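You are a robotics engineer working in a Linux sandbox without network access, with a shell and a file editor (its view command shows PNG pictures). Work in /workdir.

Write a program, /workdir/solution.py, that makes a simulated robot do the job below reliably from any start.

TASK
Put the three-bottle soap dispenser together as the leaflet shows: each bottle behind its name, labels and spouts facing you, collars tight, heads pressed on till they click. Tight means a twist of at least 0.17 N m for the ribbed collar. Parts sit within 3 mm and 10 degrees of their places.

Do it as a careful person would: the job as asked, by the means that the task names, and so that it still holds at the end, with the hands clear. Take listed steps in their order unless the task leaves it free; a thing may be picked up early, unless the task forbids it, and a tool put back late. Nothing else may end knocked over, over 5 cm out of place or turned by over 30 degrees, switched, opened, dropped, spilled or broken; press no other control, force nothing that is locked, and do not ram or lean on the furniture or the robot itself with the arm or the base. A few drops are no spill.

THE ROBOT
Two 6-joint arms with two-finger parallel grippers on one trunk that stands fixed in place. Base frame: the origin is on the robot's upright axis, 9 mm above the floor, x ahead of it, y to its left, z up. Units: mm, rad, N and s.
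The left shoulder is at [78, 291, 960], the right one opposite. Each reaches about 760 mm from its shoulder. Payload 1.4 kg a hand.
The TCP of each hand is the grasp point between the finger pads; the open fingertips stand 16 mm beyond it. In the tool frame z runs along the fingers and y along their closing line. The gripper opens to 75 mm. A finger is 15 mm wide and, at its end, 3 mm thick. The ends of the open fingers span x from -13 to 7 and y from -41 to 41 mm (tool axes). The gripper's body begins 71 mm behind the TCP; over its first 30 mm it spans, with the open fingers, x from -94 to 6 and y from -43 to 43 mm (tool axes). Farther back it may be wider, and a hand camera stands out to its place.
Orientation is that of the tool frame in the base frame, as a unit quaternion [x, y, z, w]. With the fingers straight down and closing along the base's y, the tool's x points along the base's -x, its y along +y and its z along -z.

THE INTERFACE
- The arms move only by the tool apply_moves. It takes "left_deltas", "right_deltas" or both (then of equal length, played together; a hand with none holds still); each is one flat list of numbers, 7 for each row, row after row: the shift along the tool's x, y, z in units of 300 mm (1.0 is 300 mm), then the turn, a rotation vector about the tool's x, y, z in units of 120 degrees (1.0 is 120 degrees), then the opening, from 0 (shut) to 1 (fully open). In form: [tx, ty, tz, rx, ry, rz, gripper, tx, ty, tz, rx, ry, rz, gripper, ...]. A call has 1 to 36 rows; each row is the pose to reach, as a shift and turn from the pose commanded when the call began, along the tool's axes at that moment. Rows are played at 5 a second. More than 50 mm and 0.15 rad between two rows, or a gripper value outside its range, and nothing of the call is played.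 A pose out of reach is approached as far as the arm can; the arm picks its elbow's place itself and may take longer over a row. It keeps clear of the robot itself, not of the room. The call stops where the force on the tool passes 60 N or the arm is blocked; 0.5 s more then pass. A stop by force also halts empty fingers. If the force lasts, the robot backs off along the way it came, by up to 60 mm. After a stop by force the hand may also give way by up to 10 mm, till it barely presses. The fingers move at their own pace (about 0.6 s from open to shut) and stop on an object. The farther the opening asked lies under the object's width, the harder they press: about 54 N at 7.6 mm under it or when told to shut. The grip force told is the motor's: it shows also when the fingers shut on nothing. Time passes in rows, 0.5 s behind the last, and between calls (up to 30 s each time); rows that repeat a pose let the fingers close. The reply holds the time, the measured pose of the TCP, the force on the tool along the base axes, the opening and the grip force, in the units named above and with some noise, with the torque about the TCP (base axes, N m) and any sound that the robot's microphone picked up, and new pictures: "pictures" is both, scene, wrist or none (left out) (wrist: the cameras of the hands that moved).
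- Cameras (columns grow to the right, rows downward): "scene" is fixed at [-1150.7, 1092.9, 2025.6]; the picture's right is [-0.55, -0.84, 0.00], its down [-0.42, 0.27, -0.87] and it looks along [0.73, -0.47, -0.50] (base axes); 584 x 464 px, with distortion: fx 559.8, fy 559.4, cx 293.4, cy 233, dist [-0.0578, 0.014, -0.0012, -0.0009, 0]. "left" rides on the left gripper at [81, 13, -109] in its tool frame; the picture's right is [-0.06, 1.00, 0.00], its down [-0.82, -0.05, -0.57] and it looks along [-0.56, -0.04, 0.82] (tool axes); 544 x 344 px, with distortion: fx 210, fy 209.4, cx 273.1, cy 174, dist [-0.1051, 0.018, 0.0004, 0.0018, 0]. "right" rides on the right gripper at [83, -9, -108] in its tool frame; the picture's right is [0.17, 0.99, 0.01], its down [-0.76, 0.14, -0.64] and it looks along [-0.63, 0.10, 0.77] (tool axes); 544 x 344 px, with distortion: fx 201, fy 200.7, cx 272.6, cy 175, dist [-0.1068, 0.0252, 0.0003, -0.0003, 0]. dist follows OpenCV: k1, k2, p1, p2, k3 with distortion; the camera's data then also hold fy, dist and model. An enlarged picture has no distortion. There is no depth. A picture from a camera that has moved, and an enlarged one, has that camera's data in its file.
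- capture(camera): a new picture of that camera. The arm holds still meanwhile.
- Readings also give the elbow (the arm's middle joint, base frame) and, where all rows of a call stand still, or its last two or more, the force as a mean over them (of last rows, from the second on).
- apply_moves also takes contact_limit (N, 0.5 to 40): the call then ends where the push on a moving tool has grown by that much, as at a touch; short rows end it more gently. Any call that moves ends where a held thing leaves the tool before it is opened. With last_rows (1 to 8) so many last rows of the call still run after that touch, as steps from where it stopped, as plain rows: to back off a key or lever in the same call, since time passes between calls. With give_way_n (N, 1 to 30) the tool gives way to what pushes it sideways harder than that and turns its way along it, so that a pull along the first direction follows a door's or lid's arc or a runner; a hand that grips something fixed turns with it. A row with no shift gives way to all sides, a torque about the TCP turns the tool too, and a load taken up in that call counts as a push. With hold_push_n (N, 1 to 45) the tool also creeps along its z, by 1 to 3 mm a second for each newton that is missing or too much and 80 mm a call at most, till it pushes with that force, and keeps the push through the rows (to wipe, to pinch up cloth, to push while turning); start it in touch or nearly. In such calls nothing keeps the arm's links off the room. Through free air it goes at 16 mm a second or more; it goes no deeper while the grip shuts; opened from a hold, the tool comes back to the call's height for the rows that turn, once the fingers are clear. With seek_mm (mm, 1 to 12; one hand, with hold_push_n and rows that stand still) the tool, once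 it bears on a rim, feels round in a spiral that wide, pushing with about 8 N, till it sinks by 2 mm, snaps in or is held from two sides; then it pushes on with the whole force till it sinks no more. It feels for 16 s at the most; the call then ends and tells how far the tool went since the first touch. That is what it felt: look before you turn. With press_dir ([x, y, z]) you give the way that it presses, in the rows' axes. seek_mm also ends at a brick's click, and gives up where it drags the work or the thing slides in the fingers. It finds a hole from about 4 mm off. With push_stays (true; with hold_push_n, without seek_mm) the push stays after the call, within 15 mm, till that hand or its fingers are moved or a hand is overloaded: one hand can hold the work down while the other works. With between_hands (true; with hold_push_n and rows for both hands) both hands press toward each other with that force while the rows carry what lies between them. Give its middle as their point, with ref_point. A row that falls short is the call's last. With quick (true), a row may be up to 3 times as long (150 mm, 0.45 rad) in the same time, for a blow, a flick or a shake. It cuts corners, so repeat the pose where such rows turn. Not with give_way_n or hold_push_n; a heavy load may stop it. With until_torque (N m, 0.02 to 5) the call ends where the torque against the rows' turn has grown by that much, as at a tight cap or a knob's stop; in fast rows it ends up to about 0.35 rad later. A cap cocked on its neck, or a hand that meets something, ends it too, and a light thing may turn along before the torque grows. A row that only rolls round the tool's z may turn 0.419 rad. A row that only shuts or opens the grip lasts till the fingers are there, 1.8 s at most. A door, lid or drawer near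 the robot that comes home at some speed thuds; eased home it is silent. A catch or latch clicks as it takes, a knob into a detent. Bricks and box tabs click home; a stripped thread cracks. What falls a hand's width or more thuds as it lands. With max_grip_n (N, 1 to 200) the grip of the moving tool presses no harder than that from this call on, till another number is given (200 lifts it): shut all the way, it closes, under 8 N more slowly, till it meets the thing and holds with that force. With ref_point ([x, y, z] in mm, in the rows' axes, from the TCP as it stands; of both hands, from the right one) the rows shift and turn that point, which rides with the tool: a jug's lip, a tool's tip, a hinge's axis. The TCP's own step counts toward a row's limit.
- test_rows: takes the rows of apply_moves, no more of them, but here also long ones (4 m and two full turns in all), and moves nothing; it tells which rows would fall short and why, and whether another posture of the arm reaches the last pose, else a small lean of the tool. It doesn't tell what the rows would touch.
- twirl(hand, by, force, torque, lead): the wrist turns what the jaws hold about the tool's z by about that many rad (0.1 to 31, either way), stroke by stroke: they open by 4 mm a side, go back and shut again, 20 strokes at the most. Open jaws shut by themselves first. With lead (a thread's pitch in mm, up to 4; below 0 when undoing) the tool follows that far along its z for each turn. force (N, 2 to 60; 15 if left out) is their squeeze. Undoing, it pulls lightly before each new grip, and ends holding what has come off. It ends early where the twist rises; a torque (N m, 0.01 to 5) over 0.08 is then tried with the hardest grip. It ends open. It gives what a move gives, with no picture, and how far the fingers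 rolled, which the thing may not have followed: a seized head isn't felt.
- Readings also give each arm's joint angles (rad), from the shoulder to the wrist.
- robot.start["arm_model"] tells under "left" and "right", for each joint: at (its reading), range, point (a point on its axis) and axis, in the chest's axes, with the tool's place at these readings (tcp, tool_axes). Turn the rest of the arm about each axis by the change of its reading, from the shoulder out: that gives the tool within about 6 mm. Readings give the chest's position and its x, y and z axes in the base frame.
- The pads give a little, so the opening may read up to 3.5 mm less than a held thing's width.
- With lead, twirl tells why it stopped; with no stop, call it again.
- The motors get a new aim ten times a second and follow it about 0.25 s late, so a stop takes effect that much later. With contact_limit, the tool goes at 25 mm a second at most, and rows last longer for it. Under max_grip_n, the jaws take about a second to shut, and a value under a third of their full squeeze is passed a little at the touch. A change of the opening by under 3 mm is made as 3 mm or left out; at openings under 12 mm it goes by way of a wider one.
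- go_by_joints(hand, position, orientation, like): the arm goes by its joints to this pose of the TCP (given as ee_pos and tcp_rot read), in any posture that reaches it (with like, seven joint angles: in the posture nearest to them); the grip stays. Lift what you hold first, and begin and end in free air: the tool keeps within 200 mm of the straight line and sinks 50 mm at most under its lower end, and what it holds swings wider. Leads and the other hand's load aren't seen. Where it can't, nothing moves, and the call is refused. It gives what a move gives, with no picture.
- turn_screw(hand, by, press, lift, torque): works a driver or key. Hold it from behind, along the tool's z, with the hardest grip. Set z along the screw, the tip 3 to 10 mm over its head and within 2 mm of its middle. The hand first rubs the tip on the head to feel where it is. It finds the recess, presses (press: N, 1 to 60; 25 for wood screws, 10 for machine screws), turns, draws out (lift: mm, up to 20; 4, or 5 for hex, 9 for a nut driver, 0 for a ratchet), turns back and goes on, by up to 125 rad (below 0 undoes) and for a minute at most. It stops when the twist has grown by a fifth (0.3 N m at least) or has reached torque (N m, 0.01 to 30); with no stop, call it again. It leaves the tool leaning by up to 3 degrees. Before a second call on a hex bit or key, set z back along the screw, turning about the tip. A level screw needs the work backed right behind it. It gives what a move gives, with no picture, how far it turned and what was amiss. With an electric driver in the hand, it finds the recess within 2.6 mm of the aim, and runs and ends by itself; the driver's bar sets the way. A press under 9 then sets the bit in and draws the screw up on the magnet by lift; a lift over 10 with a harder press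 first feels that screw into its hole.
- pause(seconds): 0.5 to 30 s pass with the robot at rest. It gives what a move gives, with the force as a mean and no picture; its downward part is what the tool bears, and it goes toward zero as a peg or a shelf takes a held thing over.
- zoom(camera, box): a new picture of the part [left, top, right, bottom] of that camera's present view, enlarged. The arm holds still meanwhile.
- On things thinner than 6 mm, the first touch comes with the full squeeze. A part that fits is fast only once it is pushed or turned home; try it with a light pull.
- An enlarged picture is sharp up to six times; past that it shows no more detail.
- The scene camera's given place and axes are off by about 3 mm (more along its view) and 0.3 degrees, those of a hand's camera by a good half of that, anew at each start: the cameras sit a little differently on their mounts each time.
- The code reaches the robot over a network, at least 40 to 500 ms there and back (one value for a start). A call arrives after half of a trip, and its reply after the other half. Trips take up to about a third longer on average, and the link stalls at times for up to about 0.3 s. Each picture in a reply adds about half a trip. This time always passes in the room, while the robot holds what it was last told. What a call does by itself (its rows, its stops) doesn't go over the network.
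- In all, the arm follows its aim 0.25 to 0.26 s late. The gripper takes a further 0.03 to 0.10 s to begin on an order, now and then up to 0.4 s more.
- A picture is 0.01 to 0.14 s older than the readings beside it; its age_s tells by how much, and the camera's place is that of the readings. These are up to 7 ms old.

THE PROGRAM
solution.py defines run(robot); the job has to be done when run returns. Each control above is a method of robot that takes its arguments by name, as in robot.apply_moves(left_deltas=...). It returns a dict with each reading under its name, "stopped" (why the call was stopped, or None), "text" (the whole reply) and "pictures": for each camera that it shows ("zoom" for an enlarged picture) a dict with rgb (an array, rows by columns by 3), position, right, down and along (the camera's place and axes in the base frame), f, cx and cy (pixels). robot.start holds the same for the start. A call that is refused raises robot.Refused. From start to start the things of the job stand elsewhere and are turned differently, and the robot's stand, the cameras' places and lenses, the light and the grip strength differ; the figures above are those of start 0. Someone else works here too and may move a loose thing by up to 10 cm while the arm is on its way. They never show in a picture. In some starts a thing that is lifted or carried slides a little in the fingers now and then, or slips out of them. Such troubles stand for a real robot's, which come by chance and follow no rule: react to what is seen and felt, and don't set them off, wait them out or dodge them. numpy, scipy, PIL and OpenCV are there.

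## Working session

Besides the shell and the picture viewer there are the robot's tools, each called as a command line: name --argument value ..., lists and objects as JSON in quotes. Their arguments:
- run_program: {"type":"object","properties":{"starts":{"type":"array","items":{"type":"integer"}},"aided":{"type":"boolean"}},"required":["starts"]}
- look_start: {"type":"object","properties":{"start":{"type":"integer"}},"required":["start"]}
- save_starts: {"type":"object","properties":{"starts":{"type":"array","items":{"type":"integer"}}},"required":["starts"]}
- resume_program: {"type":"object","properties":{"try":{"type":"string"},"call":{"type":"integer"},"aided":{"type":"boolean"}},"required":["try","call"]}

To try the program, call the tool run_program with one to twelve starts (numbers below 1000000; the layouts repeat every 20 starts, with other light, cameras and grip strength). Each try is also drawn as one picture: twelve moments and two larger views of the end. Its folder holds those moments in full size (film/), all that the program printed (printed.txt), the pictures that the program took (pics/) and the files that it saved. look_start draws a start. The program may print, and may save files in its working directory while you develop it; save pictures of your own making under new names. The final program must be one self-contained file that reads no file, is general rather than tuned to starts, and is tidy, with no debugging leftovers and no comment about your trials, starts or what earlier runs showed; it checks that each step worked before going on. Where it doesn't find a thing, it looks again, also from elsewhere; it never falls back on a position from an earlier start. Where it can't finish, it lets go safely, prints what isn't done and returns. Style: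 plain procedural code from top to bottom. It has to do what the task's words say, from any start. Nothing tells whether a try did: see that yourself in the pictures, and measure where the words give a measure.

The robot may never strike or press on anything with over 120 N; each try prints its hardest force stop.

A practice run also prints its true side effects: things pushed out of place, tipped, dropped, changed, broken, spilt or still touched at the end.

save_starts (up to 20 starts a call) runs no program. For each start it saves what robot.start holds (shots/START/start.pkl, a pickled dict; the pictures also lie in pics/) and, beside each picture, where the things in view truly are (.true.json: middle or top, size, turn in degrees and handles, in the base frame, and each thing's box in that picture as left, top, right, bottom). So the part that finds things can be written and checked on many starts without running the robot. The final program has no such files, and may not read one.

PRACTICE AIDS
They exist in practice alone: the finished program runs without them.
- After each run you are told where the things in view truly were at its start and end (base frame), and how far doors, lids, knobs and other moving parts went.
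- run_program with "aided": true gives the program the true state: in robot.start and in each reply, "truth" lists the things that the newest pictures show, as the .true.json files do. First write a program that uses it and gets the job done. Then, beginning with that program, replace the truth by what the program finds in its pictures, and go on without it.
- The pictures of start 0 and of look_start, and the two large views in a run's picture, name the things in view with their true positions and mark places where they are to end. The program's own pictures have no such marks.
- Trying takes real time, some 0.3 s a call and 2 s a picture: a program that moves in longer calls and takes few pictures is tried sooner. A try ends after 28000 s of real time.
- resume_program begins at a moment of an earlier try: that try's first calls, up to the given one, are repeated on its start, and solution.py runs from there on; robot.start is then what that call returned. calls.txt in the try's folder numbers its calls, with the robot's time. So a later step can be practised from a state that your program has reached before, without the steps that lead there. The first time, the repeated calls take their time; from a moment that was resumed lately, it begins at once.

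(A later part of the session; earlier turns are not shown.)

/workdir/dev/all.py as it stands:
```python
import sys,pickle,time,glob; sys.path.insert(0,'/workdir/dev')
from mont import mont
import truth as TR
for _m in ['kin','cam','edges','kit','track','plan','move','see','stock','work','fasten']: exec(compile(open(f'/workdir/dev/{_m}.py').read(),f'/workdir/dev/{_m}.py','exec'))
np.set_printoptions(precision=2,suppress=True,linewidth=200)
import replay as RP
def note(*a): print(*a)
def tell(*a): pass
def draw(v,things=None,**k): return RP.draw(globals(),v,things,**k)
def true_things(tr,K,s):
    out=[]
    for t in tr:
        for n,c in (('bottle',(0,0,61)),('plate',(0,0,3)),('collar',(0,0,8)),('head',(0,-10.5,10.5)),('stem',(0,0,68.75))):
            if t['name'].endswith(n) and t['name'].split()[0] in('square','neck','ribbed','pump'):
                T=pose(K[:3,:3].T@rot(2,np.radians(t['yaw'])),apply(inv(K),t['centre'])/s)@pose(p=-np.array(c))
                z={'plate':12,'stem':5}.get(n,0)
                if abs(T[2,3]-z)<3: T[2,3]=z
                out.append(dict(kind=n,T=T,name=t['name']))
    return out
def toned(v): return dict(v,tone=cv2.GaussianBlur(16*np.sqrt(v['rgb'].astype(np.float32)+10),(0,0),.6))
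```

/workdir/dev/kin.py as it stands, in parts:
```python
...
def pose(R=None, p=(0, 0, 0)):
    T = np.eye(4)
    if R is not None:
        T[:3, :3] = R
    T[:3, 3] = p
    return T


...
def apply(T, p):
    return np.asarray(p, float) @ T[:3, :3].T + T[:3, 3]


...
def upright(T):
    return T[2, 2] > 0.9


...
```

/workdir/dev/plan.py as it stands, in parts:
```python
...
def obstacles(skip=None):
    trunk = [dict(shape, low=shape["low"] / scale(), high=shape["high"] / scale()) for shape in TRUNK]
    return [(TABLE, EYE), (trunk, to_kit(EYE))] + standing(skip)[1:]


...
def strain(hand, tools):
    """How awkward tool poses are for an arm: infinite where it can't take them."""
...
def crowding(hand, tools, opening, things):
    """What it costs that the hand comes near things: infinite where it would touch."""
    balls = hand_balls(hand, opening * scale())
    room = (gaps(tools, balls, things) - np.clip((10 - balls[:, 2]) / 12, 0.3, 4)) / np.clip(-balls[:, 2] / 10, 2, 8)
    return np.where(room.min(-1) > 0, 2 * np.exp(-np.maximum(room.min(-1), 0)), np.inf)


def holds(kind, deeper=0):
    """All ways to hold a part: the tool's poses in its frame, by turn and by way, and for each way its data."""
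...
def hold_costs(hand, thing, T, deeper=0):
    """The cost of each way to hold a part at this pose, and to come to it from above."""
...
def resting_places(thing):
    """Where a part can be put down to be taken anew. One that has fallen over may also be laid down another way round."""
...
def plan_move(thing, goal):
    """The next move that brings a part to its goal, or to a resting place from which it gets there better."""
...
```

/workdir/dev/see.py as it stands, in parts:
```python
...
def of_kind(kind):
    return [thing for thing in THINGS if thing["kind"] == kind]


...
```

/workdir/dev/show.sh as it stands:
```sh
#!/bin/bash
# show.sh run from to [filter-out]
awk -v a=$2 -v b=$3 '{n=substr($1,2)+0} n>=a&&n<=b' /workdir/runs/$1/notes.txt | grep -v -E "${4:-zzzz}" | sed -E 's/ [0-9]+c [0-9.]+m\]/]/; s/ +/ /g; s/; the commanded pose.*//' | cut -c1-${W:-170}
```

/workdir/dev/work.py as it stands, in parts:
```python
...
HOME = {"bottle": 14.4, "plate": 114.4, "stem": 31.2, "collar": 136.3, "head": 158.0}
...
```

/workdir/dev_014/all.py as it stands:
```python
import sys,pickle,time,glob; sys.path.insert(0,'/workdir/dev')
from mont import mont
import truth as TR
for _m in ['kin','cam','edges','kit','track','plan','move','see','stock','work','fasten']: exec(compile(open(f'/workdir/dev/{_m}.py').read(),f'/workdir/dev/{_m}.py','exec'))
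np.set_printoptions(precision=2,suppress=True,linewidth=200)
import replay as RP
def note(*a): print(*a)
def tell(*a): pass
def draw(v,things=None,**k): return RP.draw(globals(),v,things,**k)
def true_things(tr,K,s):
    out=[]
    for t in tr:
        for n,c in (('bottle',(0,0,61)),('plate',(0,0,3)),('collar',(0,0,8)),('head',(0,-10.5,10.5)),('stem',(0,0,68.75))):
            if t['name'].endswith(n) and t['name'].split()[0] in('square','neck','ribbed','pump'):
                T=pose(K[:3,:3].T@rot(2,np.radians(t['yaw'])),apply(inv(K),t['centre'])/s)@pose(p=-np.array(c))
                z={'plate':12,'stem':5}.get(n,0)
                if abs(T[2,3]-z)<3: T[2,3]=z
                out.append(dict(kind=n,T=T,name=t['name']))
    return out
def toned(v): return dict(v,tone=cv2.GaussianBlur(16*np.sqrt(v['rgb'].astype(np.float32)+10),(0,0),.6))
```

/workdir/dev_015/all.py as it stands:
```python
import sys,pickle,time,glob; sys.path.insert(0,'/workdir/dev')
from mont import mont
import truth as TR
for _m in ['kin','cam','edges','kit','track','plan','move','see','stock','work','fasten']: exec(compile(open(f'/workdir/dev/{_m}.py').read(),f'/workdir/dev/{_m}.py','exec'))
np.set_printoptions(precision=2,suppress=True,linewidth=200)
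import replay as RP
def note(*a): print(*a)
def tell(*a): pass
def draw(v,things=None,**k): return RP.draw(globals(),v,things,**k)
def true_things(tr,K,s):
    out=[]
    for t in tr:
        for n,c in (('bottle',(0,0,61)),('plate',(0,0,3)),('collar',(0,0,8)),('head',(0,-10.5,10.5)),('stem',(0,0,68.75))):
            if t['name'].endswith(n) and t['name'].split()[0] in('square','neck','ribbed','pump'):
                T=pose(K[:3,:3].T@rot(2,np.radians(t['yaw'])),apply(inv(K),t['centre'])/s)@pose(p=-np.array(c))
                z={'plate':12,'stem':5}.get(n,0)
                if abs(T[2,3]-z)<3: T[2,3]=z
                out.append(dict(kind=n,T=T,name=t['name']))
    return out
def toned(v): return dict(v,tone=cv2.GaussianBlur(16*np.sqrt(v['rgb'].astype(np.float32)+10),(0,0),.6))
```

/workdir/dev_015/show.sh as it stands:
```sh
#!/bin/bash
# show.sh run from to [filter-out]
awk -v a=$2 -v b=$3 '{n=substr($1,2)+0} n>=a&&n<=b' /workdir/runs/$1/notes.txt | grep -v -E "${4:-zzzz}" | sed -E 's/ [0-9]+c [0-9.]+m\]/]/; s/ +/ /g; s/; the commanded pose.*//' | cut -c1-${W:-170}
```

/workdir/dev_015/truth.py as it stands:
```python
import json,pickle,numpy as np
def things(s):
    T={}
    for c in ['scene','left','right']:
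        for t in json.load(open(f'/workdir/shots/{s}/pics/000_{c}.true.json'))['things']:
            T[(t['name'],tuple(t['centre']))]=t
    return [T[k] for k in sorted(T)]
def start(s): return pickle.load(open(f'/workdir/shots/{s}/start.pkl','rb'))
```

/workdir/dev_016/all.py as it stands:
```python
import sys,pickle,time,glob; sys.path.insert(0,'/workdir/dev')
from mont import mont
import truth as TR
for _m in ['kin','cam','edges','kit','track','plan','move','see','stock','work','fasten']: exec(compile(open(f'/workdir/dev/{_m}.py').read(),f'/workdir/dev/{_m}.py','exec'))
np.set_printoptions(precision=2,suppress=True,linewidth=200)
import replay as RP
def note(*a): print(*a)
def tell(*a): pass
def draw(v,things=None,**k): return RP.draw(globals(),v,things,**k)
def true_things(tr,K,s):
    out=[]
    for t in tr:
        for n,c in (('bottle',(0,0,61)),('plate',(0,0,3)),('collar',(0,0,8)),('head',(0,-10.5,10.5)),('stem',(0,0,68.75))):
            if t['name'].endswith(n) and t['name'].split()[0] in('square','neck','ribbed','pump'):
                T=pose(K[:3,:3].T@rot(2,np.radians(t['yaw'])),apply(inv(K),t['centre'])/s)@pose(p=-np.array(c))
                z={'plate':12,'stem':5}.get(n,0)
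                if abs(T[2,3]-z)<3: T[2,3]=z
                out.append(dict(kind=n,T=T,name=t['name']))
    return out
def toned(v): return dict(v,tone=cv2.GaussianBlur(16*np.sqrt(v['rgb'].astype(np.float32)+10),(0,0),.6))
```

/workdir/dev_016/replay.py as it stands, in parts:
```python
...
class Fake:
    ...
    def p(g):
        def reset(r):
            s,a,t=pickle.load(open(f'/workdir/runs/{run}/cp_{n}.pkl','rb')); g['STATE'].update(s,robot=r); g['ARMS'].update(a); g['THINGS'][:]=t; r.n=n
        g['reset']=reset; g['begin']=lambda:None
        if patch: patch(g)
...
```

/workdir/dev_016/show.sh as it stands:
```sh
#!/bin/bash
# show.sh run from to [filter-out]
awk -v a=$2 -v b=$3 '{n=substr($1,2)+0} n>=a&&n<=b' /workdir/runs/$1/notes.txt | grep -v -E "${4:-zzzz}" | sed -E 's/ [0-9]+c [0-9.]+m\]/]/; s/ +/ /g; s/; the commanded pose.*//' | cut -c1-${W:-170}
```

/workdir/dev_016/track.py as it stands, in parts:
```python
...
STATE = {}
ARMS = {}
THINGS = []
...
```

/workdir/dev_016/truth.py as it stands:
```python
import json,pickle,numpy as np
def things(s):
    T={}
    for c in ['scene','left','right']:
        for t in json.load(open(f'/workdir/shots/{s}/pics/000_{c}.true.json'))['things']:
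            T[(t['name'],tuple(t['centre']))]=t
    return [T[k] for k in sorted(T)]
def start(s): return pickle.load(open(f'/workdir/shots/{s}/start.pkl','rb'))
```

run_program --starts '[405,407,400,402,403,410,414,419]' --aided true

```text
start 405: the program ran to its end; ended at 336 s after 165 calls; force stops 0; side effects: none; picture: runs/018_start405/film.png
truly, at the start (base frame, mm): square shampoo bottle middle [325.0, 562.0, 804.0], turned 116.0 degrees; pump stem middle [611.0, 78.0, 817.0], turned -160.0 degrees; square conditioner bottle middle [356.0, 435.0, 804.0], turned -62.0 degrees; pump stem middle [620.0, 32.0, 817.0], turned 74.0 degrees; square body soap bottle middle [309.0, 637.0, 804.0], turned -76.0 degrees; pump stem middle [610.0, -31.0, 816.0], turned 70.0 degrees; neck plate middle [510.0, 588.0, 760.0], turned 117.0 degrees; ribbed collar middle [507.0, 57.0, 753.0], turned -34.0 degrees; pump head middle [440.0, 71.0, 756.0], turned 93.0 degrees; ribbed collar middle [493.0, -12.0, 753.0], turned 88.0 degrees; pump head middle [416.0, 8.0, 756.0], turned -151.0 degrees; ribbed collar middle [537.0, -49.0, 753.0], turned 58.0 degrees; pump head middle [437.0, -109.0, 756.0], turned -54.0 degrees; dispenser holder middle [458.0, 296.0, 808.0], turned -79.0 degrees; dispenser kit board middle [458.0, 296.0, 795.0], turned -79.0 degrees
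truly, at the end (base frame, mm): square shampoo bottle middle [320.0, 564.0, 804.0], turned 110.0 degrees; pump stem middle [611.0, 78.0, 817.0], turned -160.0 degrees; square conditioner bottle middle [356.0, 435.0, 804.0], turned -62.0 degrees; pump stem middle [620.0, 32.0, 817.0], turned 74.0 degrees; square body soap bottle middle [387.0, 529.0, 770.0], turned 178.0 degrees; neck plate middle [510.0, 588.0, 760.0], turned 117.0 degrees; ribbed collar middle [507.0, 57.0, 753.0], turned -34.0 degrees; pump head middle [440.0, 71.0, 756.0], turned 93.0 degrees; ribbed collar middle [492.0, -12.0, 753.0], turned 88.0 degrees; pump head middle [416.0, 8.0, 756.0], turned -151.0 degrees; ribbed collar middle [537.0, -49.0, 753.0], turned 58.0 degrees; pump head middle [437.0, -109.0, 756.0], turned -54.0 degrees; dispenser holder middle [458.0, 296.0, 808.0], turned -79.0 degrees; dispenser kit board middle [458.0, 296.0, 795.0], turned -79.0 degrees
Trouble with the right bottle: the held thing has left the tool
Trouble with the right bottle: no way is found to move the bottle
Trouble with the right bottle: no way is found to move the bottle
Trouble with the right bottle: no way is found to move the bottle
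Trouble with the right bottle: no way is found to move the bottle
Trouble with the right bottle: no way is found to move the bottle
Not done: right bottle, middle bottle, left bottle, middle plate, right stem, middle stem, left stem, right collar, middle collar, left collar, right head, middle head, left head

start 407: the program ran to its end; ended at 935 s after 383 calls; force stops 0; side effects: none; picture: runs/018_start407/film.png
truly, at the start (base frame, mm): square shampoo bottle middle [330.0, 525.0, 806.0], turned -55.0 degrees; pump stem middle [616.0, -53.0, 818.0], turned 52.0 degrees; square conditioner bottle middle [341.0, 423.0, 806.0], turned 146.0 degrees; pump stem middle [624.0, -98.0, 818.0], turned -122.0 degrees; square body soap bottle middle [385.0, 326.0, 806.0], turned 88.0 degrees; pump stem middle [632.0, -143.0, 818.0], turned -57.0 degrees; neck plate middle [528.0, 458.0, 762.0], turned -68.0 degrees; ribbed collar middle [486.0, -59.0, 755.0], turned -133.0 degrees; pump head middle [396.0, -74.0, 758.0], turned 144.0 degrees; ribbed collar middle [497.0, -108.0, 755.0], turned 146.0 degrees; pump head middle [449.0, -135.0, 758.0], turned 125.0 degrees; ribbed collar middle [537.0, -172.0, 755.0], turned 136.0 degrees; pump head middle [449.0, -202.0, 758.0], turned -125.0 degrees; dispenser holder middle [471.0, 165.0, 809.0], turned -80.0 degrees; dispenser kit board middle [471.0, 165.0, 796.0], turned -80.0 degrees; dispenser leaflet middle [758.0, 266.0, 873.0], turned -87.0 degrees
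truly, at the end (base frame, mm): square shampoo bottle middle [460.0, 229.0, 819.0], turned -80.0 degrees; pump stem middle [471.0, 165.0, 843.0], turned 73.0 degrees; square conditioner bottle middle [472.0, 165.0, 819.0], turned -80.0 degrees; pump stem middle [483.0, 102.0, 843.0], turned -100.0 degrees; square body soap bottle middle [483.0, 101.0, 819.0], turned -81.0 degrees; pump stem middle [461.0, 228.0, 843.0], turned -83.0 degrees; neck plate middle [471.0, 165.0, 859.0], turned -80.0 degrees; ribbed collar middle [486.0, -59.0, 755.0], turned -133.0 degrees; pump head middle [396.0, -74.0, 758.0], turned 144.0 degrees; ribbed collar middle [497.0, -108.0, 755.0], turned 146.0 degrees; pump head middle [449.0, -135.0, 758.0], turned 125.0 degrees; ribbed collar middle [537.0, -172.0, 755.0], turned 136.0 degrees; pump head middle [449.0, -202.0, 758.0], turned -125.0 degrees; dispenser holder middle [471.0, 165.0, 809.0], turned -80.0 degrees; dispenser kit board middle [471.0, 165.0, 796.0], turned -80.0 degrees; dispenser leaflet middle [758.0, 266.0, 873.0], turned -87.0 degrees
Trouble with the right bottle: the held thing has left the tool
Trouble with the right bottle: the bottle isn't where it was
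Trouble with the right bottle: something holds the hand back
Trouble with the middle plate: the held thing has left the tool
Trouble with the right stem: the held thing has left the tool
Not done: right collar, middle collar, left collar, right head, middle head, left head

start 400: the program ran to its end; ended at 704 s after 337 calls; force stops 0; side effects: none; picture: runs/018_start400/film.png
truly, at the start (base frame, mm): square shampoo bottle middle [453.0, 461.0, 795.0], turned -34.0 degrees; pump stem middle [568.0, -120.0, 807.0], turned 73.0 degrees; square conditioner bottle middle [403.0, 322.0, 795.0], turned 21.0 degrees; pump stem middle [566.0, -164.0, 807.0], turned -64.0 degrees; square body soap bottle middle [450.0, 394.0, 795.0], turned 165.0 degrees; pump stem middle [563.0, -209.0, 807.0], turned -93.0 degrees; neck plate middle [605.0, 389.0, 752.0], turned 84.0 degrees; ribbed collar middle [462.0, -94.0, 746.0], turned 135.0 degrees; pump head middle [378.0, -97.0, 748.0], turned 104.0 degrees; ribbed collar middle [437.0, -191.0, 746.0], turned 60.0 degrees; pump head middle [377.0, -155.0, 748.0], turned -132.0 degrees; ribbed collar middle [472.0, -223.0, 746.0], turned 38.0 degrees; pump head middle [355.0, -223.0, 748.0], turned -155.0 degrees; dispenser holder middle [479.0, 121.0, 799.0], turned -93.0 degrees; dispenser kit board middle [479.0, 121.0, 786.0], turned -93.0 degrees
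truly, at the end (base frame, mm): square shampoo bottle middle [483.0, 185.0, 809.0], turned -93.0 degrees; pump stem middle [480.0, 122.0, 832.0], turned 92.0 degrees; square conditioner bottle middle [480.0, 122.0, 809.0], turned -93.0 degrees; pump stem middle [476.0, 59.0, 832.0], turned -43.0 degrees; square body soap bottle middle [476.0, 58.0, 809.0], turned -93.0 degrees; pump stem middle [414.0, -71.0, 746.0], turned 175.0 degrees; neck plate middle [480.0, 122.0, 848.0], turned 87.0 degrees; ribbed collar middle [462.0, -94.0, 746.0], turned 135.0 degrees; pump head middle [378.0, -97.0, 748.0], turned 104.0 degrees; ribbed collar middle [436.0, -191.0, 746.0], turned 60.0 degrees; pump head middle [377.0, -155.0, 748.0], turned -132.0 degrees; ribbed collar middle [472.0, -223.0, 746.0], turned 38.0 degrees; pump head middle [355.0, -223.0, 748.0], turned -155.0 degrees; dispenser holder middle [479.0, 121.0, 799.0], turned -93.0 degrees; dispenser kit board middle [479.0, 121.0, 786.0], turned -93.0 degrees; dispenser leaflet middle [824.0, 160.0, 864.0], turned -78.0 degrees
Trouble with the right bottle: the held thing has left the tool
Trouble with the middle plate: the held thing has left the tool
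Trouble with the right stem: the held thing has left the tool
Trouble with the middle stem: no way is found to move the stem
Trouble with the left stem: no way is found to move the stem
Trouble with the left stem: no way is found to move the stem
Trouble with the left stem: no way is found to move the stem
Trouble with the left stem: no way is found to move the stem
Trouble with the left stem: no way is found to move the stem

start 402: the program ran to its end; ended at 221 s after 113 calls; force stops 0; side effects: none; picture: runs/018_start402/film.png
truly, at the start (base frame, mm): square shampoo bottle middle [418.0, 348.0, 800.0], turned -176.0 degrees; pump stem middle [657.0, -172.0, 813.0], turned 58.0 degrees; square conditioner bottle middle [460.0, 263.0, 800.0], turned 161.0 degrees; pump stem middle [661.0, -219.0, 813.0], turned 104.0 degrees; square body soap bottle middle [436.0, 442.0, 800.0], turned 129.0 degrees; pump stem middle [666.0, -267.0, 813.0], turned -42.0 degrees; neck plate middle [608.0, 360.0, 755.0], turned 103.0 degrees; ribbed collar middle [533.0, -169.0, 748.0], turned -73.0 degrees; pump head middle [432.0, -174.0, 751.0], turned -60.0 degrees; ribbed collar middle [558.0, -208.0, 748.0], turned -32.0 degrees; pump head middle [426.0, -248.0, 751.0], turned -150.0 degrees; ribbed collar middle [542.0, -285.0, 748.0], turned -73.0 degrees; pump head middle [473.0, -326.0, 751.0], turned 128.0 degrees; dispenser holder middle [525.0, 66.0, 804.0], turned -85.0 degrees; dispenser kit board middle [525.0, 66.0, 791.0], turned -85.0 degrees
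truly, at the end (base frame, mm): square shampoo bottle middle [418.0, 348.0, 800.0], turned -176.0 degrees; pump stem middle [657.0, -172.0, 813.0], turned 58.0 degrees; square conditioner bottle middle [460.0, 263.0, 800.0], turned 161.0 degrees; pump stem middle [661.0, -219.0, 813.0], turned 104.0 degrees; square body soap bottle middle [512.0, -113.0, 765.0], turned -8.0 degrees; pump stem middle [666.0, -267.0, 813.0], turned -42.0 degrees; neck plate middle [608.0, 360.0, 755.0], turned 103.0 degrees; ribbed collar middle [533.0, -169.0, 748.0], turned -73.0 degrees; pump head middle [432.0, -174.0, 751.0], turned -60.0 degrees; ribbed collar middle [558.0, -208.0, 748.0], turned -32.0 degrees; pump head middle [426.0, -248.0, 751.0], turned -150.0 degrees; ribbed collar middle [542.0, -285.0, 748.0], turned -73.0 degrees; pump head middle [473.0, -326.0, 751.0], turned 128.0 degrees
Trouble with the right bottle: the held thing has left the tool
Trouble with the right bottle: no way is found to move the bottle
Trouble with the right bottle: no way is found to move the bottle
Trouble with the right bottle: no way is found to move the bottle
Trouble with the right bottle: no way is found to move the bottle
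Trouble with the right bottle: no way is found to move the bottle
Not done: right bottle, middle bottle, left bottle, middle plate, right stem, middle stem, left stem, right collar, middle collar, left collar, right head, middle head, left head

start 403: the program ran to its end; ended at 998 s after 383 calls; force stops 0; side effects: none; picture: runs/018_start403/film.png
truly, at the start (base frame, mm): square shampoo bottle middle [477.0, 247.0, 809.0], turned 8.0 degrees; pump stem middle [627.0, -177.0, 822.0], turned 120.0 degrees; square conditioner bottle middle [481.0, 432.0, 809.0], turned -102.0 degrees; pump stem middle [625.0, -222.0, 822.0], turned -93.0 degrees; square body soap bottle middle [498.0, 323.0, 809.0], turned 30.0 degrees; pump stem middle [623.0, -267.0, 822.0], turned -146.0 degrees; neck plate middle [650.0, 334.0, 766.0], turned -121.0 degrees; ribbed collar middle [498.0, -136.0, 760.0], turned -35.0 degrees; pump head middle [410.0, -127.0, 762.0], turned -106.0 degrees; ribbed collar middle [522.0, -237.0, 760.0], turned -105.0 degrees; pump head middle [408.0, -216.0, 762.0], turned -85.0 degrees; ribbed collar middle [525.0, -283.0, 760.0], turned 166.0 degrees; pump head middle [428.0, -266.0, 762.0], turned 153.0 degrees; dispenser holder middle [534.0, 64.0, 813.0], turned -93.0 degrees; dispenser kit board middle [534.0, 64.0, 800.0], turned -93.0 degrees
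truly, at the end (base frame, mm): square shampoo bottle middle [537.0, 129.0, 823.0], turned -93.0 degrees; pump stem middle [535.0, 65.0, 846.0], turned 131.0 degrees; square conditioner bottle middle [535.0, 65.0, 823.0], turned -93.0 degrees; pump stem middle [531.0, 1.0, 846.0], turned -63.0 degrees; square body soap bottle middle [532.0, 0.0, 823.0], turned -93.0 degrees; pump stem middle [536.0, 129.0, 846.0], turned 33.0 degrees; neck plate middle [534.0, 65.0, 862.0], turned -93.0 degrees; ribbed collar middle [498.0, -136.0, 760.0], turned -35.0 degrees; ribbed collar middle [522.0, -237.0, 760.0], turned -105.0 degrees; ribbed collar middle [525.0, -283.0, 760.0], turned 166.0 degrees; pump head middle [428.0, -266.0, 762.0], turned 153.0 degrees; dispenser holder middle [534.0, 64.0, 813.0], turned -93.0 degrees; dispenser kit board middle [534.0, 64.0, 800.0], turned -93.0 degrees; dispenser leaflet middle [866.0, 141.0, 877.0], turned -103.0 degrees
Trouble with the right bottle: a pose is out of reach
Trouble with the middle plate: the held thing has left the tool
Trouble with the middle plate: the plate isn't where it was
Trouble with the right stem: the held thing has left the tool
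Not done: right collar, middle collar, left collar, right head, middle head, left head

start 410: the program ran to its end; ended at 1140 s after 472 calls; force stops 0; side effects: none; picture: runs/018_start410/film.png
truly, at the start (base frame, mm): square shampoo bottle middle [438.0, 264.0, 804.0], turned 174.0 degrees; pump stem middle [585.0, -159.0, 816.0], turned 68.0 degrees; square conditioner bottle middle [484.0, 351.0, 804.0], turned 52.0 degrees; pump stem middle [580.0, -205.0, 816.0], turned -96.0 degrees; square body soap bottle middle [469.0, 452.0, 804.0], turned 112.0 degrees; pump stem middle [576.0, -250.0, 816.0], turned 139.0 degrees; neck plate middle [645.0, 353.0, 760.0], turned 91.0 degrees; ribbed collar middle [469.0, -128.0, 754.0], turned -171.0 degrees; pump head middle [377.0, -133.0, 756.0], turned 45.0 degrees; ribbed collar middle [481.0, -182.0, 754.0], turned 110.0 degrees; pump head middle [374.0, -201.0, 756.0], turned -94.0 degrees; ribbed collar middle [448.0, -241.0, 754.0], turned -8.0 degrees; pump head middle [373.0, -271.0, 756.0], turned -111.0 degrees; dispenser holder middle [505.0, 88.0, 808.0], turned -96.0 degrees; dispenser kit board middle [505.0, 88.0, 794.0], turned -96.0 degrees
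truly, at the end (base frame, mm): square shampoo bottle middle [511.0, 152.0, 817.0], turned -96.0 degrees; pump stem middle [505.0, 88.0, 841.0], turned 87.0 degrees; square conditioner bottle middle [505.0, 88.0, 817.0], turned -96.0 degrees; pump stem middle [499.0, 25.0, 841.0], turned -66.0 degrees; square body soap bottle middle [499.0, 24.0, 817.0], turned -96.0 degrees; pump stem middle [429.0, 18.0, 754.0], turned 161.0 degrees; neck plate middle [505.0, 88.0, 857.0], turned 85.0 degrees; ribbed collar middle [469.0, -128.0, 754.0], turned -171.0 degrees; pump head middle [377.0, -133.0, 756.0], turned 45.0 degrees; ribbed collar middle [481.0, -182.0, 754.0], turned 110.0 degrees; pump head middle [374.0, -202.0, 756.0], turned -94.0 degrees; ribbed collar middle [448.0, -241.0, 754.0], turned -8.0 degrees; pump head middle [373.0, -271.0, 756.0], turned -111.0 degrees; dispenser holder middle [505.0, 88.0, 808.0], turned -96.0 degrees; dispenser kit board middle [505.0, 88.0, 794.0], turned -96.0 degrees; dispenser leaflet middle [839.0, 72.0, 871.0], turned -86.0 degrees
Trouble with the right bottle: the stem isn't where it was
Trouble with the right bottle: the held thing has left the tool
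Trouble with the right bottle: the bottle's label isn't in front
Trouble with the middle plate: the held thing has left the tool
Trouble with the right stem: the held thing has left the tool
Trouble with the left stem: no way is found to move the stem
Trouble with the left stem: no way is found to move the stem
Trouble with the left stem: no way is found to move the stem
Trouble with the left stem: no way is found to move the stem

start 414: the program ran to its end; ended at 818 s after 362 calls; force stops 0; side effects: none; picture: runs/018_start414/film.png
truly, at the start (base frame, mm): square shampoo bottle middle [452.0, 312.0, 805.0], turned 78.0 degrees; pump stem middle [633.0, -206.0, 817.0], turned -142.0 degrees; square conditioner bottle middle [447.0, 236.0, 805.0], turned -99.0 degrees; pump stem middle [635.0, -251.0, 817.0], turned -139.0 degrees; square body soap bottle middle [453.0, 386.0, 805.0], turned 176.0 degrees; pump stem middle [637.0, -297.0, 817.0], turned 142.0 degrees; neck plate middle [613.0, 305.0, 761.0], turned 100.0 degrees; ribbed collar middle [525.0, -174.0, 754.0], turned -5.0 degrees; pump head middle [446.0, -189.0, 757.0], turned -138.0 degrees; ribbed collar middle [525.0, -279.0, 754.0], turned -170.0 degrees; pump head middle [442.0, -272.0, 757.0], turned 162.0 degrees; ribbed collar middle [505.0, -340.0, 754.0], turned -164.0 degrees; pump head middle [428.0, -357.0, 757.0], turned 26.0 degrees; dispenser holder middle [518.0, 29.0, 809.0], turned -87.0 degrees; dispenser kit board middle [518.0, 29.0, 795.0], turned -87.0 degrees
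truly, at the end (base frame, mm): square shampoo bottle middle [452.0, 312.0, 805.0], turned 78.0 degrees; pump stem middle [633.0, -206.0, 817.0], turned -142.0 degrees; square conditioner bottle middle [447.0, 236.0, 805.0], turned -99.0 degrees; pump stem middle [635.0, -251.0, 817.0], turned -139.0 degrees; square body soap bottle middle [488.0, -100.0, 798.0], turned 103.0 degrees; pump stem middle [637.0, -297.0, 817.0], turned 142.0 degrees; neck plate middle [613.0, 305.0, 761.0], turned 100.0 degrees; ribbed collar middle [525.0, -174.0, 754.0], turned -5.0 degrees; pump head middle [446.0, -189.0, 757.0], turned -138.0 degrees; ribbed collar middle [525.0, -279.0, 754.0], turned -170.0 degrees; pump head middle [442.0, -272.0, 757.0], turned 162.0 degrees; ribbed collar middle [505.0, -340.0, 754.0], turned -164.0 degrees; pump head middle [428.0, -357.0, 757.0], turned 26.0 degrees
Trouble with the right bottle: the held thing has left the tool
Trouble with the right bottle: a bottle isn't found
Trouble with the right bottle: a bottle isn't found
Trouble with the right bottle: a bottle isn't found
Trouble with the right bottle: a bottle isn't found
Trouble with the right bottle: a bottle isn't found
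Not done: right bottle, middle bottle, left bottle, middle plate, right stem, middle stem, left stem, right collar, middle collar, left collar, right head, middle head, left head

start 419: the program ran to its end; ended at 1226 s after 400 calls; force stops 0; side effects: none; picture: runs/018_start419/film.png
truly, at the start (base frame, mm): square shampoo bottle middle [412.0, 238.0, 817.0], turned 168.0 degrees; pump stem middle [588.0, -212.0, 830.0], turned -104.0 degrees; square conditioner bottle middle [418.0, 315.0, 817.0], turned -79.0 degrees; pump stem middle [587.0, -260.0, 830.0], turned 179.0 degrees; square body soap bottle middle [390.0, 388.0, 817.0], turned 37.0 degrees; pump stem middle [587.0, -307.0, 830.0], turned 172.0 degrees; neck plate middle [603.0, 328.0, 771.0], turned 87.0 degrees; ribbed collar middle [469.0, -204.0, 764.0], turned -7.0 degrees; pump head middle [372.0, -196.0, 767.0], turned -68.0 degrees; ribbed collar middle [436.0, -257.0, 764.0], turned -112.0 degrees; pump head middle [360.0, -255.0, 767.0], turned 103.0 degrees; ribbed collar middle [479.0, -309.0, 764.0], turned -139.0 degrees; pump head middle [386.0, -311.0, 767.0], turned 171.0 degrees; dispenser holder middle [481.0, 39.0, 821.0], turned -91.0 degrees; dispenser kit board middle [481.0, 39.0, 807.0], turned -91.0 degrees
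truly, at the end (base frame, mm): square shampoo bottle middle [482.0, 106.0, 831.0], turned -91.0 degrees; pump stem middle [480.0, 40.0, 855.0], turned -83.0 degrees; square conditioner bottle middle [481.0, 39.0, 831.0], turned -91.0 degrees; pump stem middle [481.0, -28.0, 855.0], turned -151.0 degrees; square body soap bottle middle [480.0, -28.0, 831.0], turned -91.0 degrees; pump stem middle [481.0, 107.0, 855.0], turned 180.0 degrees; neck plate middle [481.0, 39.0, 872.0], turned 89.0 degrees; ribbed collar middle [469.0, -204.0, 764.0], turned -7.0 degrees; pump head middle [372.0, -196.0, 767.0], turned -68.0 degrees; ribbed collar middle [436.0, -257.0, 764.0], turned -112.0 degrees; pump head middle [360.0, -255.0, 767.0], turned 103.0 degrees; ribbed collar middle [479.0, -309.0, 764.0], turned -139.0 degrees; pump head middle [386.0, -311.0, 767.0], turned 171.0 degrees; dispenser holder middle [481.0, 39.0, 821.0], turned -91.0 degrees; dispenser kit board middle [481.0, 39.0, 807.0], turned -91.0 degrees; dispenser leaflet middle [829.0, -33.0, 881.0], turned -97.0 degrees
Trouble with the right bottle: the held thing has left the tool
Trouble with the middle plate: the held thing has left the tool
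Trouble with the right stem: the held thing has left the tool
Trouble with the right stem: the stem isn't where it was
Not done: right collar, middle collar, left collar, right head, middle head, left head
```

```bash
cd /workdir; W=190 bash dev/show.sh 018_start405 0 110 "candidate (bot|col|hea|pla)|true (squ|rib|pump head|neck|re |uare|quare)" | head -50; echo; W=190 bash dev/show.sh 018_start410 0 90 | grep -E "stem|inspect" | head -30
```

```text
[4 0s] CHECKPOINT STEP right bottle
[6 7s] inspect right [270. 0. 40.] [ 405. -263.28 323.18] True
[7 7s] candidate stem [365.2 84.25 6.17 2.46 -1.79 -0.02] quality 0.68 0.56 [ 0.35 0.13 -0.04]
[7 7s] true pump stem [361.13 89.57 4.51 149. ] tilt 6 ERR [ 1.92 -8.27 1.57] 
[8 7s] candidate stem [298.78 112.18 4.95 0.28 0.15 -0. ] quality 0.58 0.78 [ 0.41 0.12 -0.04]
[8 7s] true pump stem [299.29 112.11 5.54 153. ] tilt 0 ERR [-0.33 -0.27 -0.59] 
[9 7s] candidate stem [250.4 112.91 4.47 0.16 0.04 0. ] quality 0.54 0.74 [ 0.13 0.16 -0.1 ]
[9 7s] true pump stem [250.92 112.05 5.54 -81. ] tilt 0 ERR [-0.48 0.67 -1.07] 
[16 22s] inspect left [-270. 0. 40.] [-229.44 -166.59 287.5 ] True
[18 22s] true are conditioner bottle [-160.6 -75.82 -0.23 17. ] tilt 0 ERR [-1.61 1.11 1.04] -0.4
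[23 34s] inspect left [-270. -120. 40.] [-198.84 -211.74 315.47] True
[25 41s] inspect right [ 360. -120. 40.] [ 360.55 -289.5 287.57] True
[26 41s] PLAN stem right cost 1.70 lean 1.1 True [365.2 84.25 6.17 2.46 -1.79 -0.02] [348.1 110.7 5. 0. 0. 0. ]
[30 55s] again stem [-3.2 7.93 -1.19 3.64 1.78 0. ] quality 0.79
[30 55s] miss [ -0.4 -1.16 -47.43 3.78 1.73 0.01] True
[33 59s] again stem [-0.33 0.85 -0.46 0.49 0.2 0. ] quality 0.75
[33 59s] miss [-0.44 1.74 -0.6 0.72 0.24 -0.14] True
[35 64s] closed 12.5 51.4 [-0.89 0.01 0.3 0. 0.01 0.1 ]
[36 65s] lifted 14 [ 4.33 2.38 15.63] [ 0.76 -2.27 8.4 ] [-1. -0.8 -3.1]
[37 66s] lifted 28 [ 4.37 2.45 18.73] [ 0.89 -2.56 19.22] [-1.5 -0.2 -3.4]
[38 68s] lifted 42 [ 4.99 1.78 20.01] [ 0.16 -3.31 31.96] [-2. -0.5 -2.5]
[39 70s] lifted 80 [ 3.68 1.11 20. ] [ 0.05 -2.67 69.98] [-1. 0.1 -2.7]
[40 71s] lifted 125 [ 0.1 -0.69 12.39] [ -0.74 0.3 123.01] [ 1.2 -0.7 -1.9]
[43 75s] UNPLACED right [0 0] False
[45 75s] grip [ 1.08 -0.15 0.58 0.16 0.35 -0.01] cam [-0.3 0.37 0.4 0.07 -0.03 0.1 ] [[69, 102], [129, 168], [24, 48], [72, 100]] False 12.3
[45 75s] true pump stem [347.03 117.23 126.96 148. ] tilt 0 ERR [ 0.21 -3.75 -0.18] 
[46 80s] hover [ 1.57 -0.2 0.87 -0.24 -0.15 -0.09]
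[47 83s] hover [-1.82 1.12 -1.18 0.03 -0.05 0.05]
[48 86s] hover [ 2.13 -2.48 -1.61 -0.4 0.07 0.06]
[49 90s] threaded [ 0.25 0.26 -0.91 -0.05 0.09 0.05]
[50 94s] down 35.8 [-0.38 -0.53 2.87 0.06 -0.03 -0.05] [-1.2 -0.3 5.6]
[51 101s] felt 35.8 [-0.46 -3.78 -6.14 -0.54 0.06 0.16] [-1. -1.2 -1.6]
[52 105s] down 5.0 [-0.99 -2.97 -2.29 -0.24 -0.03 0.19] [ 0. -0.2 3.8]
[57 114s] inspect left [ 0. -30. 30.] [ -66.2 -280.79 336.64] True
[58 114s] tags [ 0.27 0.08 -0.14] [4.68 5.39 4.83] [array([-0.23, 0.47, -0.32]), array([ 0.44, 0.17, -0.05]), array([-0.11, -0.06, -0.2 ])]
[60 120s] inspect left [-377.32 -80.91 70.24] [-483.28 -262.4 273.49] True
[61 120s] again bottle [ 2.78 1.71 1.05 -0.03 -0.01 2.49] quality 0.82
[61 120s] signs [ 3 -1 0 -1]
[61 120s] PLAN bottle left cost 0.52 lean 0.3 True [-374.55 -79.21 1.29 -0.03 -0.01 5.22] [68. 0. 14.4 0. 0. 0. ]
[65 130s] again bottle [-1.68 -1.14 -0.6 0.06 0.02 -2.27] quality 0.94
[65 130s] miss [ -0.8 -0.07 -45.55 -0.09 0. -2.69] True
[68 135s] again bottle [-0.13 -0.12 -0.22 0.03 -0.02 0.05] quality 0.90
[68 135s] miss [-0.69 -1.36 0.31 -0.06 0.25 0.06] True
[71 143s] closed 23.0 50.7 [-0.59 0.49 -1.08 -0.18 -0.11 0.13]
[72 145s] lifted 60 [1.88 2.01 9.2 ] [ 0.65 -2.2 59.17] [-1.1 -2.6 -4.9]
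[76 157s] DROPPED bottle [-259.3 56.71 26. 35.93 22.61 -64.72]
[76 157s] TROUBLE the held thing has left the tool
[77 159s] LOST bottle [-261.39 54.56]
[80 163s] CHECKPOINT STEP right bottle
[82 169s] inspect left [-270. 60. 40.] [-196.03 -119.02 272.38] True

[6 9s] inspect right [270. 0. 40.] [ 336.86 -155.9 290.82] True
[7 9s] candidate stem [347.54 111.63 5.14 0.64 0.06 -0. ] quality 0.65 0.77 [ 0.18 0.13 -0.07]
[7 9s] true pump stem [ 345.25 111.27 4.77 -125. ] tilt 0 ERR [ 2.36 -0.4 0.36] 
[8 9s] candidate stem [251.06 112.3 4.63 0.49 -0.05 -0. ] quality 0.63 0.76 [ 0.31 0.13 -0.04]
[8 9s] true pump stem [249.21 110.68 4.77 164. ] tilt 0 ERR [ 1.8 1.03 -0.14] 
[9 9s] candidate stem [225.7 189.2 5.48 -2.87 1.31 -0. ] quality 0.44 0.35 [-0.14 0.12 0.04]
[10 9s] candidate stem [235.61 160.55 7.58 -1.15 -0.34 0.01] quality 0.42 0.23 [-0.28 -0. 0.03]
[11 9s] candidate stem [ 317.81 -119.11 6.11 0.72 3.22 -0.01] quality 0.39 0.54 [-0.51 0.12 0.03]
[11 9s] true pump stem [297.8 110.5 4.77 0. ] tilt 0 ERR [ 23.87 -230.47 1.23] 
[17 27s] inspect left [-270. 0. 40.] [-247.19 -173.7 288.18] True
[22 39s] inspect left [-300. -120. 40.] [-256.51 -227.31 314.64] True
[25 48s] inspect right [ 360. -120. 40.] [ 335.67 -204.77 326.76] True
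[28 55s] inspect left [-360. 120. 40.] [-249.39 -144.97 320.27] True
[31 62s] inspect left [-180. 120. 40.] [-142.18 -164.61 318.05] True
[40 76s] inspect right [270. 120. 40.] [470.28 -32.33 285.18] True
[42 86s] inspect left [ 0. -120. 40.] [ -0.43 -118.89 339. ] True
[49 100s] inspect left [-390. -60. 40.] [-252.65 -162.37 289.64] True
[52 109s] inspect left [-270. 120. 40.] [-271.24 -167.7 318.49] True
[58 119s] inspect right [360. -90. 40.] [ 378.54 -232.56 301.75] True
[60 126s] inspect right [60. 90. 40.] [ 282.82 -130.45 288.01] True
[65 136s] inspect left [-210. -120. 40.] [-303.61 -189.2 315.91] True
[68 144s] inspect right [450. 120. 40.] [585.12 -16.76 270.14] True
[71 144s] PLAN stem right cost 1.63 lean 0.7 True [ 317.81 -119.11 6.11 0.72 3.22 -0.01] [299.8 110.7 5. 0. 0. 60. ]
[75 161s] again stem [-3.5 1.64 -0.54 0.47 0.96 -0. ] quality 0.12
[75 161s] LOST stem [ 317.81 -119.11]
[75 161s] TROUBLE the stem isn't where it was
[78 174s] inspect right [ 330. -120. 40.] [ 373.79 -195.97 326.96] True
[79 174s] candidate stem [ 161.9 -168.11 6.27 2.29 -1.71 -0.01] quality 0.43 0.30 [-0.02 0.02 -0. ]
[80 174s] candidate stem [ 131.19 -167.94 3.37 2.22 -0.43 -0. ] quality 0.38 0.29 [-0.02 0.01 -0. ]
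[83 183s] inspect right [300. -30. 40.] [ 371.79 -155.46 303.76] True
```

```bash
cd /workdir && for s in 405 400 402 410 414 407 403 419; do echo == $s; grep -E "DROP|PLAN|TROUBLE|held|leaves" runs/018_start$s/notes.txt | sed -E 's/ [0-9]+c [0-9.]+m\]/]/; s/ +/ /g' | awk '/DROP/{c=5} c>0{print; c--}' | grep -v "TROUBLE the held" | cut -c1-150 | uniq -f2; done
```

```text
== 405
[76 157s] DROPPED bottle [-259.3 56.71 26. 35.93 22.61 -64.72]
[102 205s] PLAN bottle left cost inf lean -1.5 True [-240.01 36.31 26.21 89.8 -8.29 -8.35] [68. 0. 14.4 0. 0. 0. ]
[102 205s] TROUBLE no way is found to move the bottle
[117 234s] PLAN bottle left cost inf lean -1.5 True [-240.2 36.36 26.08 89.84 -8.32 -8.42] [68. 0. 14.4 0. 0. 0. ]
== 400
[48 102s] DROPPED bottle [-261.3 15.81 26. 37.56 -14.07 -2.09]
[73 151s] PLAN bottle left cost 6.88 lean -0.9 False [-250.54 -6.02 26.5 89.67 -10.1 -10.14] [ 120. -115. 0. 0. 0. 50.]
[92 194s] PLAN bottle left cost 0.74 lean 0.4 True [ 119.53 -114.67 0. 0. 0. 50. ] [68. 0. 14.4 0. 0. 0. ]
[117 240s] PLAN bottle left cost 0.93 lean 0.3 True [-210.23 -93.29 0.39 0.14 -0.03 114.5 ] [ 0. 0. 14.4 0. 0. 0. ]
[182 374s] DROPPED plate [-327.61 -61.08 15. -0. -0. -136.18]
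[196 394s] PLAN plate left cost 5.83 lean 0.2 False [-324.35 -59.47 0.95 0.03 -0.01 43.57] [-34. 0. 136.2 0. 0. 0. ]
[217 440s] PLAN plate left cost 3.31 lean 0.1 True [-33.93 -0. 136.2 0. 0. 0. ] [ 0. 0. 114.4 0. 0. 0. ]
[244 489s] PLAN stem right cost 1.08 lean 0.8 True [347.53 111.42 5.14 0.58 0.15 0. ] [68. 0. 31.2 0. 0. 30. ]
[262 530s] DROPPED stem [275.96 -78.72 5. -1.34 -17.33 -29.32]
[272 552s] PLAN stem right cost 1.05 lean 0.8 True [299.41 111.6 5.17 0.65 0.14 -0. ] [68. 0. 31.2 0. 0. 20. ]
[301 630s] PLAN stem left cost inf lean -1.5 True [273.6 -80.5 2.7 56.21 -79.21 -85.87] [ 0. 0. 31.2 0. 0. 0. ]
[301 630s] TROUBLE no way is found to move the stem
== 402
[93 173s] DROPPED bottle [172.21 42.69 26. 26.41 -40.59 115.93]
[111 208s] PLAN bottle left cost inf lean -1.5 True [ 180.46 -68.59 24.83 1.08 -126.85 -126.81] [68. 0. 14.4 0. 0. 0. ]
[111 208s] TROUBLE no way is found to move the bottle
[111 208s] PLAN bottle left cost inf lean -1.5 True [ 180.46 -68.59 24.83 1.08 -126.85 -126.81] [68. 0. 14.4 0. 0. 0. ]
== 410
[130 381s] DROPPED bottle [-305.99 22.96 26. 44.39 8.88 -93.79]
[154 433s] PLAN bottle left cost 5.77 lean 0.9 False [-310.37 -9.4 25.99 85. -35.3 -35.37] [ 120. -115. 0. 0. 0. 90.]
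[174 481s] PLAN bottle right cost 1.55 lean 0.6 True [ 121.94 -111.46 0. 0. 0. 90. ] [68. 0. 14.4 0. 0. 0. ]
[188 510s] TROUBLE the bottle's label isn't in front
[321 813s] DROPPED plate [-255.54 -84.89 15. 0. 0. -3.74]
[335 834s] PLAN plate left cost 6.87 lean 0.4 False [-251.7 -88.3 0.89 0.03 -0.06 176.11] [ 34. 0. 136.2 0. 0. 180. ]
[354 876s] PLAN plate right cost 4.00 lean 0.8 True [ 33.99 1.49 136.2 0. 0. 180. ] [ 0. 0. 114.4 0. 0. 180. ]
[380 923s] PLAN stem right cost 1.00 lean 0.8 True [347.54 111.63 5.14 0.64 0.06 -0. ] [68. 0. 31.2 0. 0. 30. ]
[397 964s] DROPPED stem [151.33 -88.59 5. -7.76 -15.57 30.72]
[410 986s] PLAN stem right cost 0.97 lean 0.8 True [299.8 112.06 5.11 0.58 -0.05 0. ] [68. 0. 31.2 0. 0. 30. ]
[439 1069s] PLAN stem right cost 1.38 lean 0.9 True [251.06 112.3 4.63 0.49 -0.05 -0. ] [ 0. 0. 31.2 0. 0. 20. ]
[472 1137s] PLAN stem left cost inf lean -1.5 True [147.45 -88.3 2.5 59.01 -75.69 -82.05] [-68. 0. 31.2 0. 0. 0. ]
== 414
[55 155s] DROPPED bottle [ 201.9 -35.46 26. 55.56 20.57 -161.89]
[107 299s] TROUBLE a bottle isn't found
== 407
[60 185s] DROPPED bottle [232.11 -62.77 26. -15.67 -42.88 96.83]
[70 208s] PLAN bottle right cost 4.16 lean 1.0 True [201.77 -73.11 25.42 -54.88 -88.03 88.04] [68. 0. 14.4 0. 0. 0. ]
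[77 232s] TROUBLE the bottle isn't where it was
[93 265s] PLAN bottle right cost 3.96 lean 1.0 True [204.42 -71.9 25.43 -53.78 -89.28 89.25] [68. 0. 14.4 0. 0. 0. ]
[194 479s] DROPPED plate [-268.14 -2.24 15. 0. 0. 11.57]
[208 500s] PLAN plate left cost 5.68 lean 0.2 False [-268.58 -2.32 0.94 0.04 0.01 11.43] [-34. 0. 136.2 0. 0. 0. ]
[227 542s] PLAN plate left cost 3.34 lean 0.1 True [-32.63 2.43 136.2 0. 0. 0. ] [ 0. 0. 114.4 0. 0. 0. ]
[252 583s] PLAN stem right cost 1.27 lean 0.9 True [347.12 112.08 5.14 0.58 0.12 0. ] [68. 0. 31.2 0. 0. 20. ]
[270 630s] DROPPED stem [-51.95 -89.73 5. -6.98 -16.48 56.08]
[294 723s] PLAN stem right cost 1.28 lean 0.9 True [299.37 112.49 5.41 0.54 -0.08 -0. ] [68. 0. 31.2 0. 0. 20. ]
[325 811s] PLAN stem right cost 2.03 lean 1.0 True [250.98 112.82 5.38 0.65 -0.01 -0. ] [ 0. 0. 31.2 0. 0. 20. ]
[356 871s] PLAN stem left cost 3.18 lean 0.8 True [-40.75 -91.05 2.32 67.29 -63.53 -68.89] [ -68. 0. 31.2 -0. -0. -170. ]
== 403
[186 468s] DROPPED plate [-292.68 -20.93 15. 0. 0. 138.23]
[193 480s] PLAN plate left cost 5.75 lean 0.8 True [-287.81 -31.56 10.82 -0.04 0.07 138.25] [ 0. 0. 114.4 0. 0. 0. ]
[197 493s] TROUBLE the plate isn't where it was
[206 515s] PLAN plate left cost 8.14 lean 0.6 False [-290.46 -22.84 1.11 0.02 -0.07 138.5 ] [ 34. 0. 136.2 0. 0. 180. ]
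[277 684s] DROPPED stem [ 40.1 -87.78 5. 5.28 16.5 24.57]
[293 773s] PLAN stem right cost 1.09 lean 0.9 True [299.44 111.84 5.28 0.5 0.03 -0. ] [68. 0. 31.2 0. 0. 30. ]
[324 865s] PLAN stem right cost 1.46 lean 1.0 True [251.04 112.01 5.3 0.56 0.12 -0. ] [ 0. 0. 31.2 0. 0. 10. ]
[355 928s] PLAN stem left cost 7.82 lean 1.5 True [ 50.27 -91.89 2.44 72.81 53.47 57.97] [ -68. 0. 31.2 -0. -0. -170. ]
== 419
[62 208s] DROPPED bottle [199.05 -59.8 26. -4.37 -44.76 91.27]
[72 232s] PLAN bottle right cost 2.96 lean 0.8 True [ 165.86 -31.86 25.12 -28.76 -111. 110.96] [68. 0. 14.4 0. 0. 0. ]
[99 294s] PLAN bottle left cost 1.03 lean 0.5 True [-276.93 -66.22 0.57 0.07 0.07 11.46] [ 0. 0. 14.4 0. 0. 0. ]
[129 356s] PLAN bottle left cost 1.33 lean 0.4 True [-198.58 -69.62 -0.48 0.01 0.06 -101.31] [-68. 0. 14.4 0. 0. 0. ]
[168 441s] DROPPED plate [-310.98 -70.34 15. -0. -0. -133.65]
[181 461s] PLAN plate left cost 6.99 lean 0.3 False [-311.72 -72.76 1.18 0.04 0.01 46.34] [-34. 0. 136.2 0. 0. 0. ]
[200 504s] PLAN plate left cost 4.11 lean 0.7 True [-33.33 0.67 136.2 0. 0. 0. ] [ 0. 0. 114.4 0. 0. 0. ]
[226 549s] PLAN stem right cost 0.89 lean 0.8 True [347.75 112.49 4.93 0.46 0.02 0. ] [68. 0. 31.2 0. 0. 30. ]
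[244 594s] DROPPED stem [166.74 -28.52 5. 0.74 -18.7 80.84]
[266 719s] PLAN stem right cost 1.83 lean 0.7 True [ 360.13 -113.44 2.71 4.65 1.06 -15.06] [ 68. 0. 31.2 0. 0. -50. ]
[270 758s] TROUBLE the stem isn't where it was
[308 1004s] PLAN stem right cost 0.89 lean 0.8 True [298.62 111.07 5.18 0.3 0.33 -0. ] [68. 0. 31.2 0. 0. 30. ]
```

```bash
cd /workdir && cat > tmp/t4.py <<'E'
exec(open('/workdir/dev/all.py').read())
def load(f):
    s,a,t=pickle.load(open(f,'rb')); STATE.update(s); ARMS.update(a); THINGS[:]=t
for run,kind in (('400','stem'),('410','stem'),('402','bottle'),('405','bottle')):
    f=sorted(glob.glob(f'runs/018_start{run}/cp_*.pkl'),key=lambda f:int(f.split('cp_')[1][:-4]))[-1]
    load(f); th=[t for t in of_kind(kind) if not upright(t['T'])][0]; T=th['T']
    print(run,T[:3,3],apply(T,(0,0,115)))
    tools=T@holds(th if 'FALLEN_HOLDS' in globals() else kind)[0]
    for h in ARMS: print(h,'strain',np.isfinite(strain(h,tools)).sum(),'cost',np.isfinite(hold_costs(h,th,T)).sum(),hold_costs(h,th,T).min(), 'free', np.isfinite(crowding(h,tools.reshape(-1,4,4),36,obstacles(th))).sum())
    t0=time.time(); p=plan_move(th,pose(p=(-68,0,HOME[kind]))); print(len(resting_places(th)),p['cost'],p['lean'],p['width'],p['last'],upright(p['to']),time.time()-t0)
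E
python3 tmp/t4.py
```

```text
400 [273.6 -80.5   2.7] [165.4  -42.67  11.97]
left strain 224 cost 0 inf free 0
right strain 36 cost 0 inf free 1
13 inf -1.5 13.4 True True 0.9070291519165039
410 [147.45 -88.3    2.5 ] [ 36.28 -60.33  11.77]
left strain 195 cost 0 inf free 0
right strain 14 cost 0 inf free 0
13 inf -1.5 13.4 True True 0.8596560955047607
402 [180.46 -68.59  24.83] [178.58  46.39  24.79]
left strain 4 cost 0 inf free 28
right strain 0 cost 0 inf free 30
5 inf -1.5 23 True True 1.1399362087249756
405 [-240.2    36.42   26.12] [-261.67  -76.56   25.73]
left strain 72 cost 0 inf free 0
right strain 0 cost 0 inf free 0
6 inf -1.5 23 True True 0.9561259746551514
```

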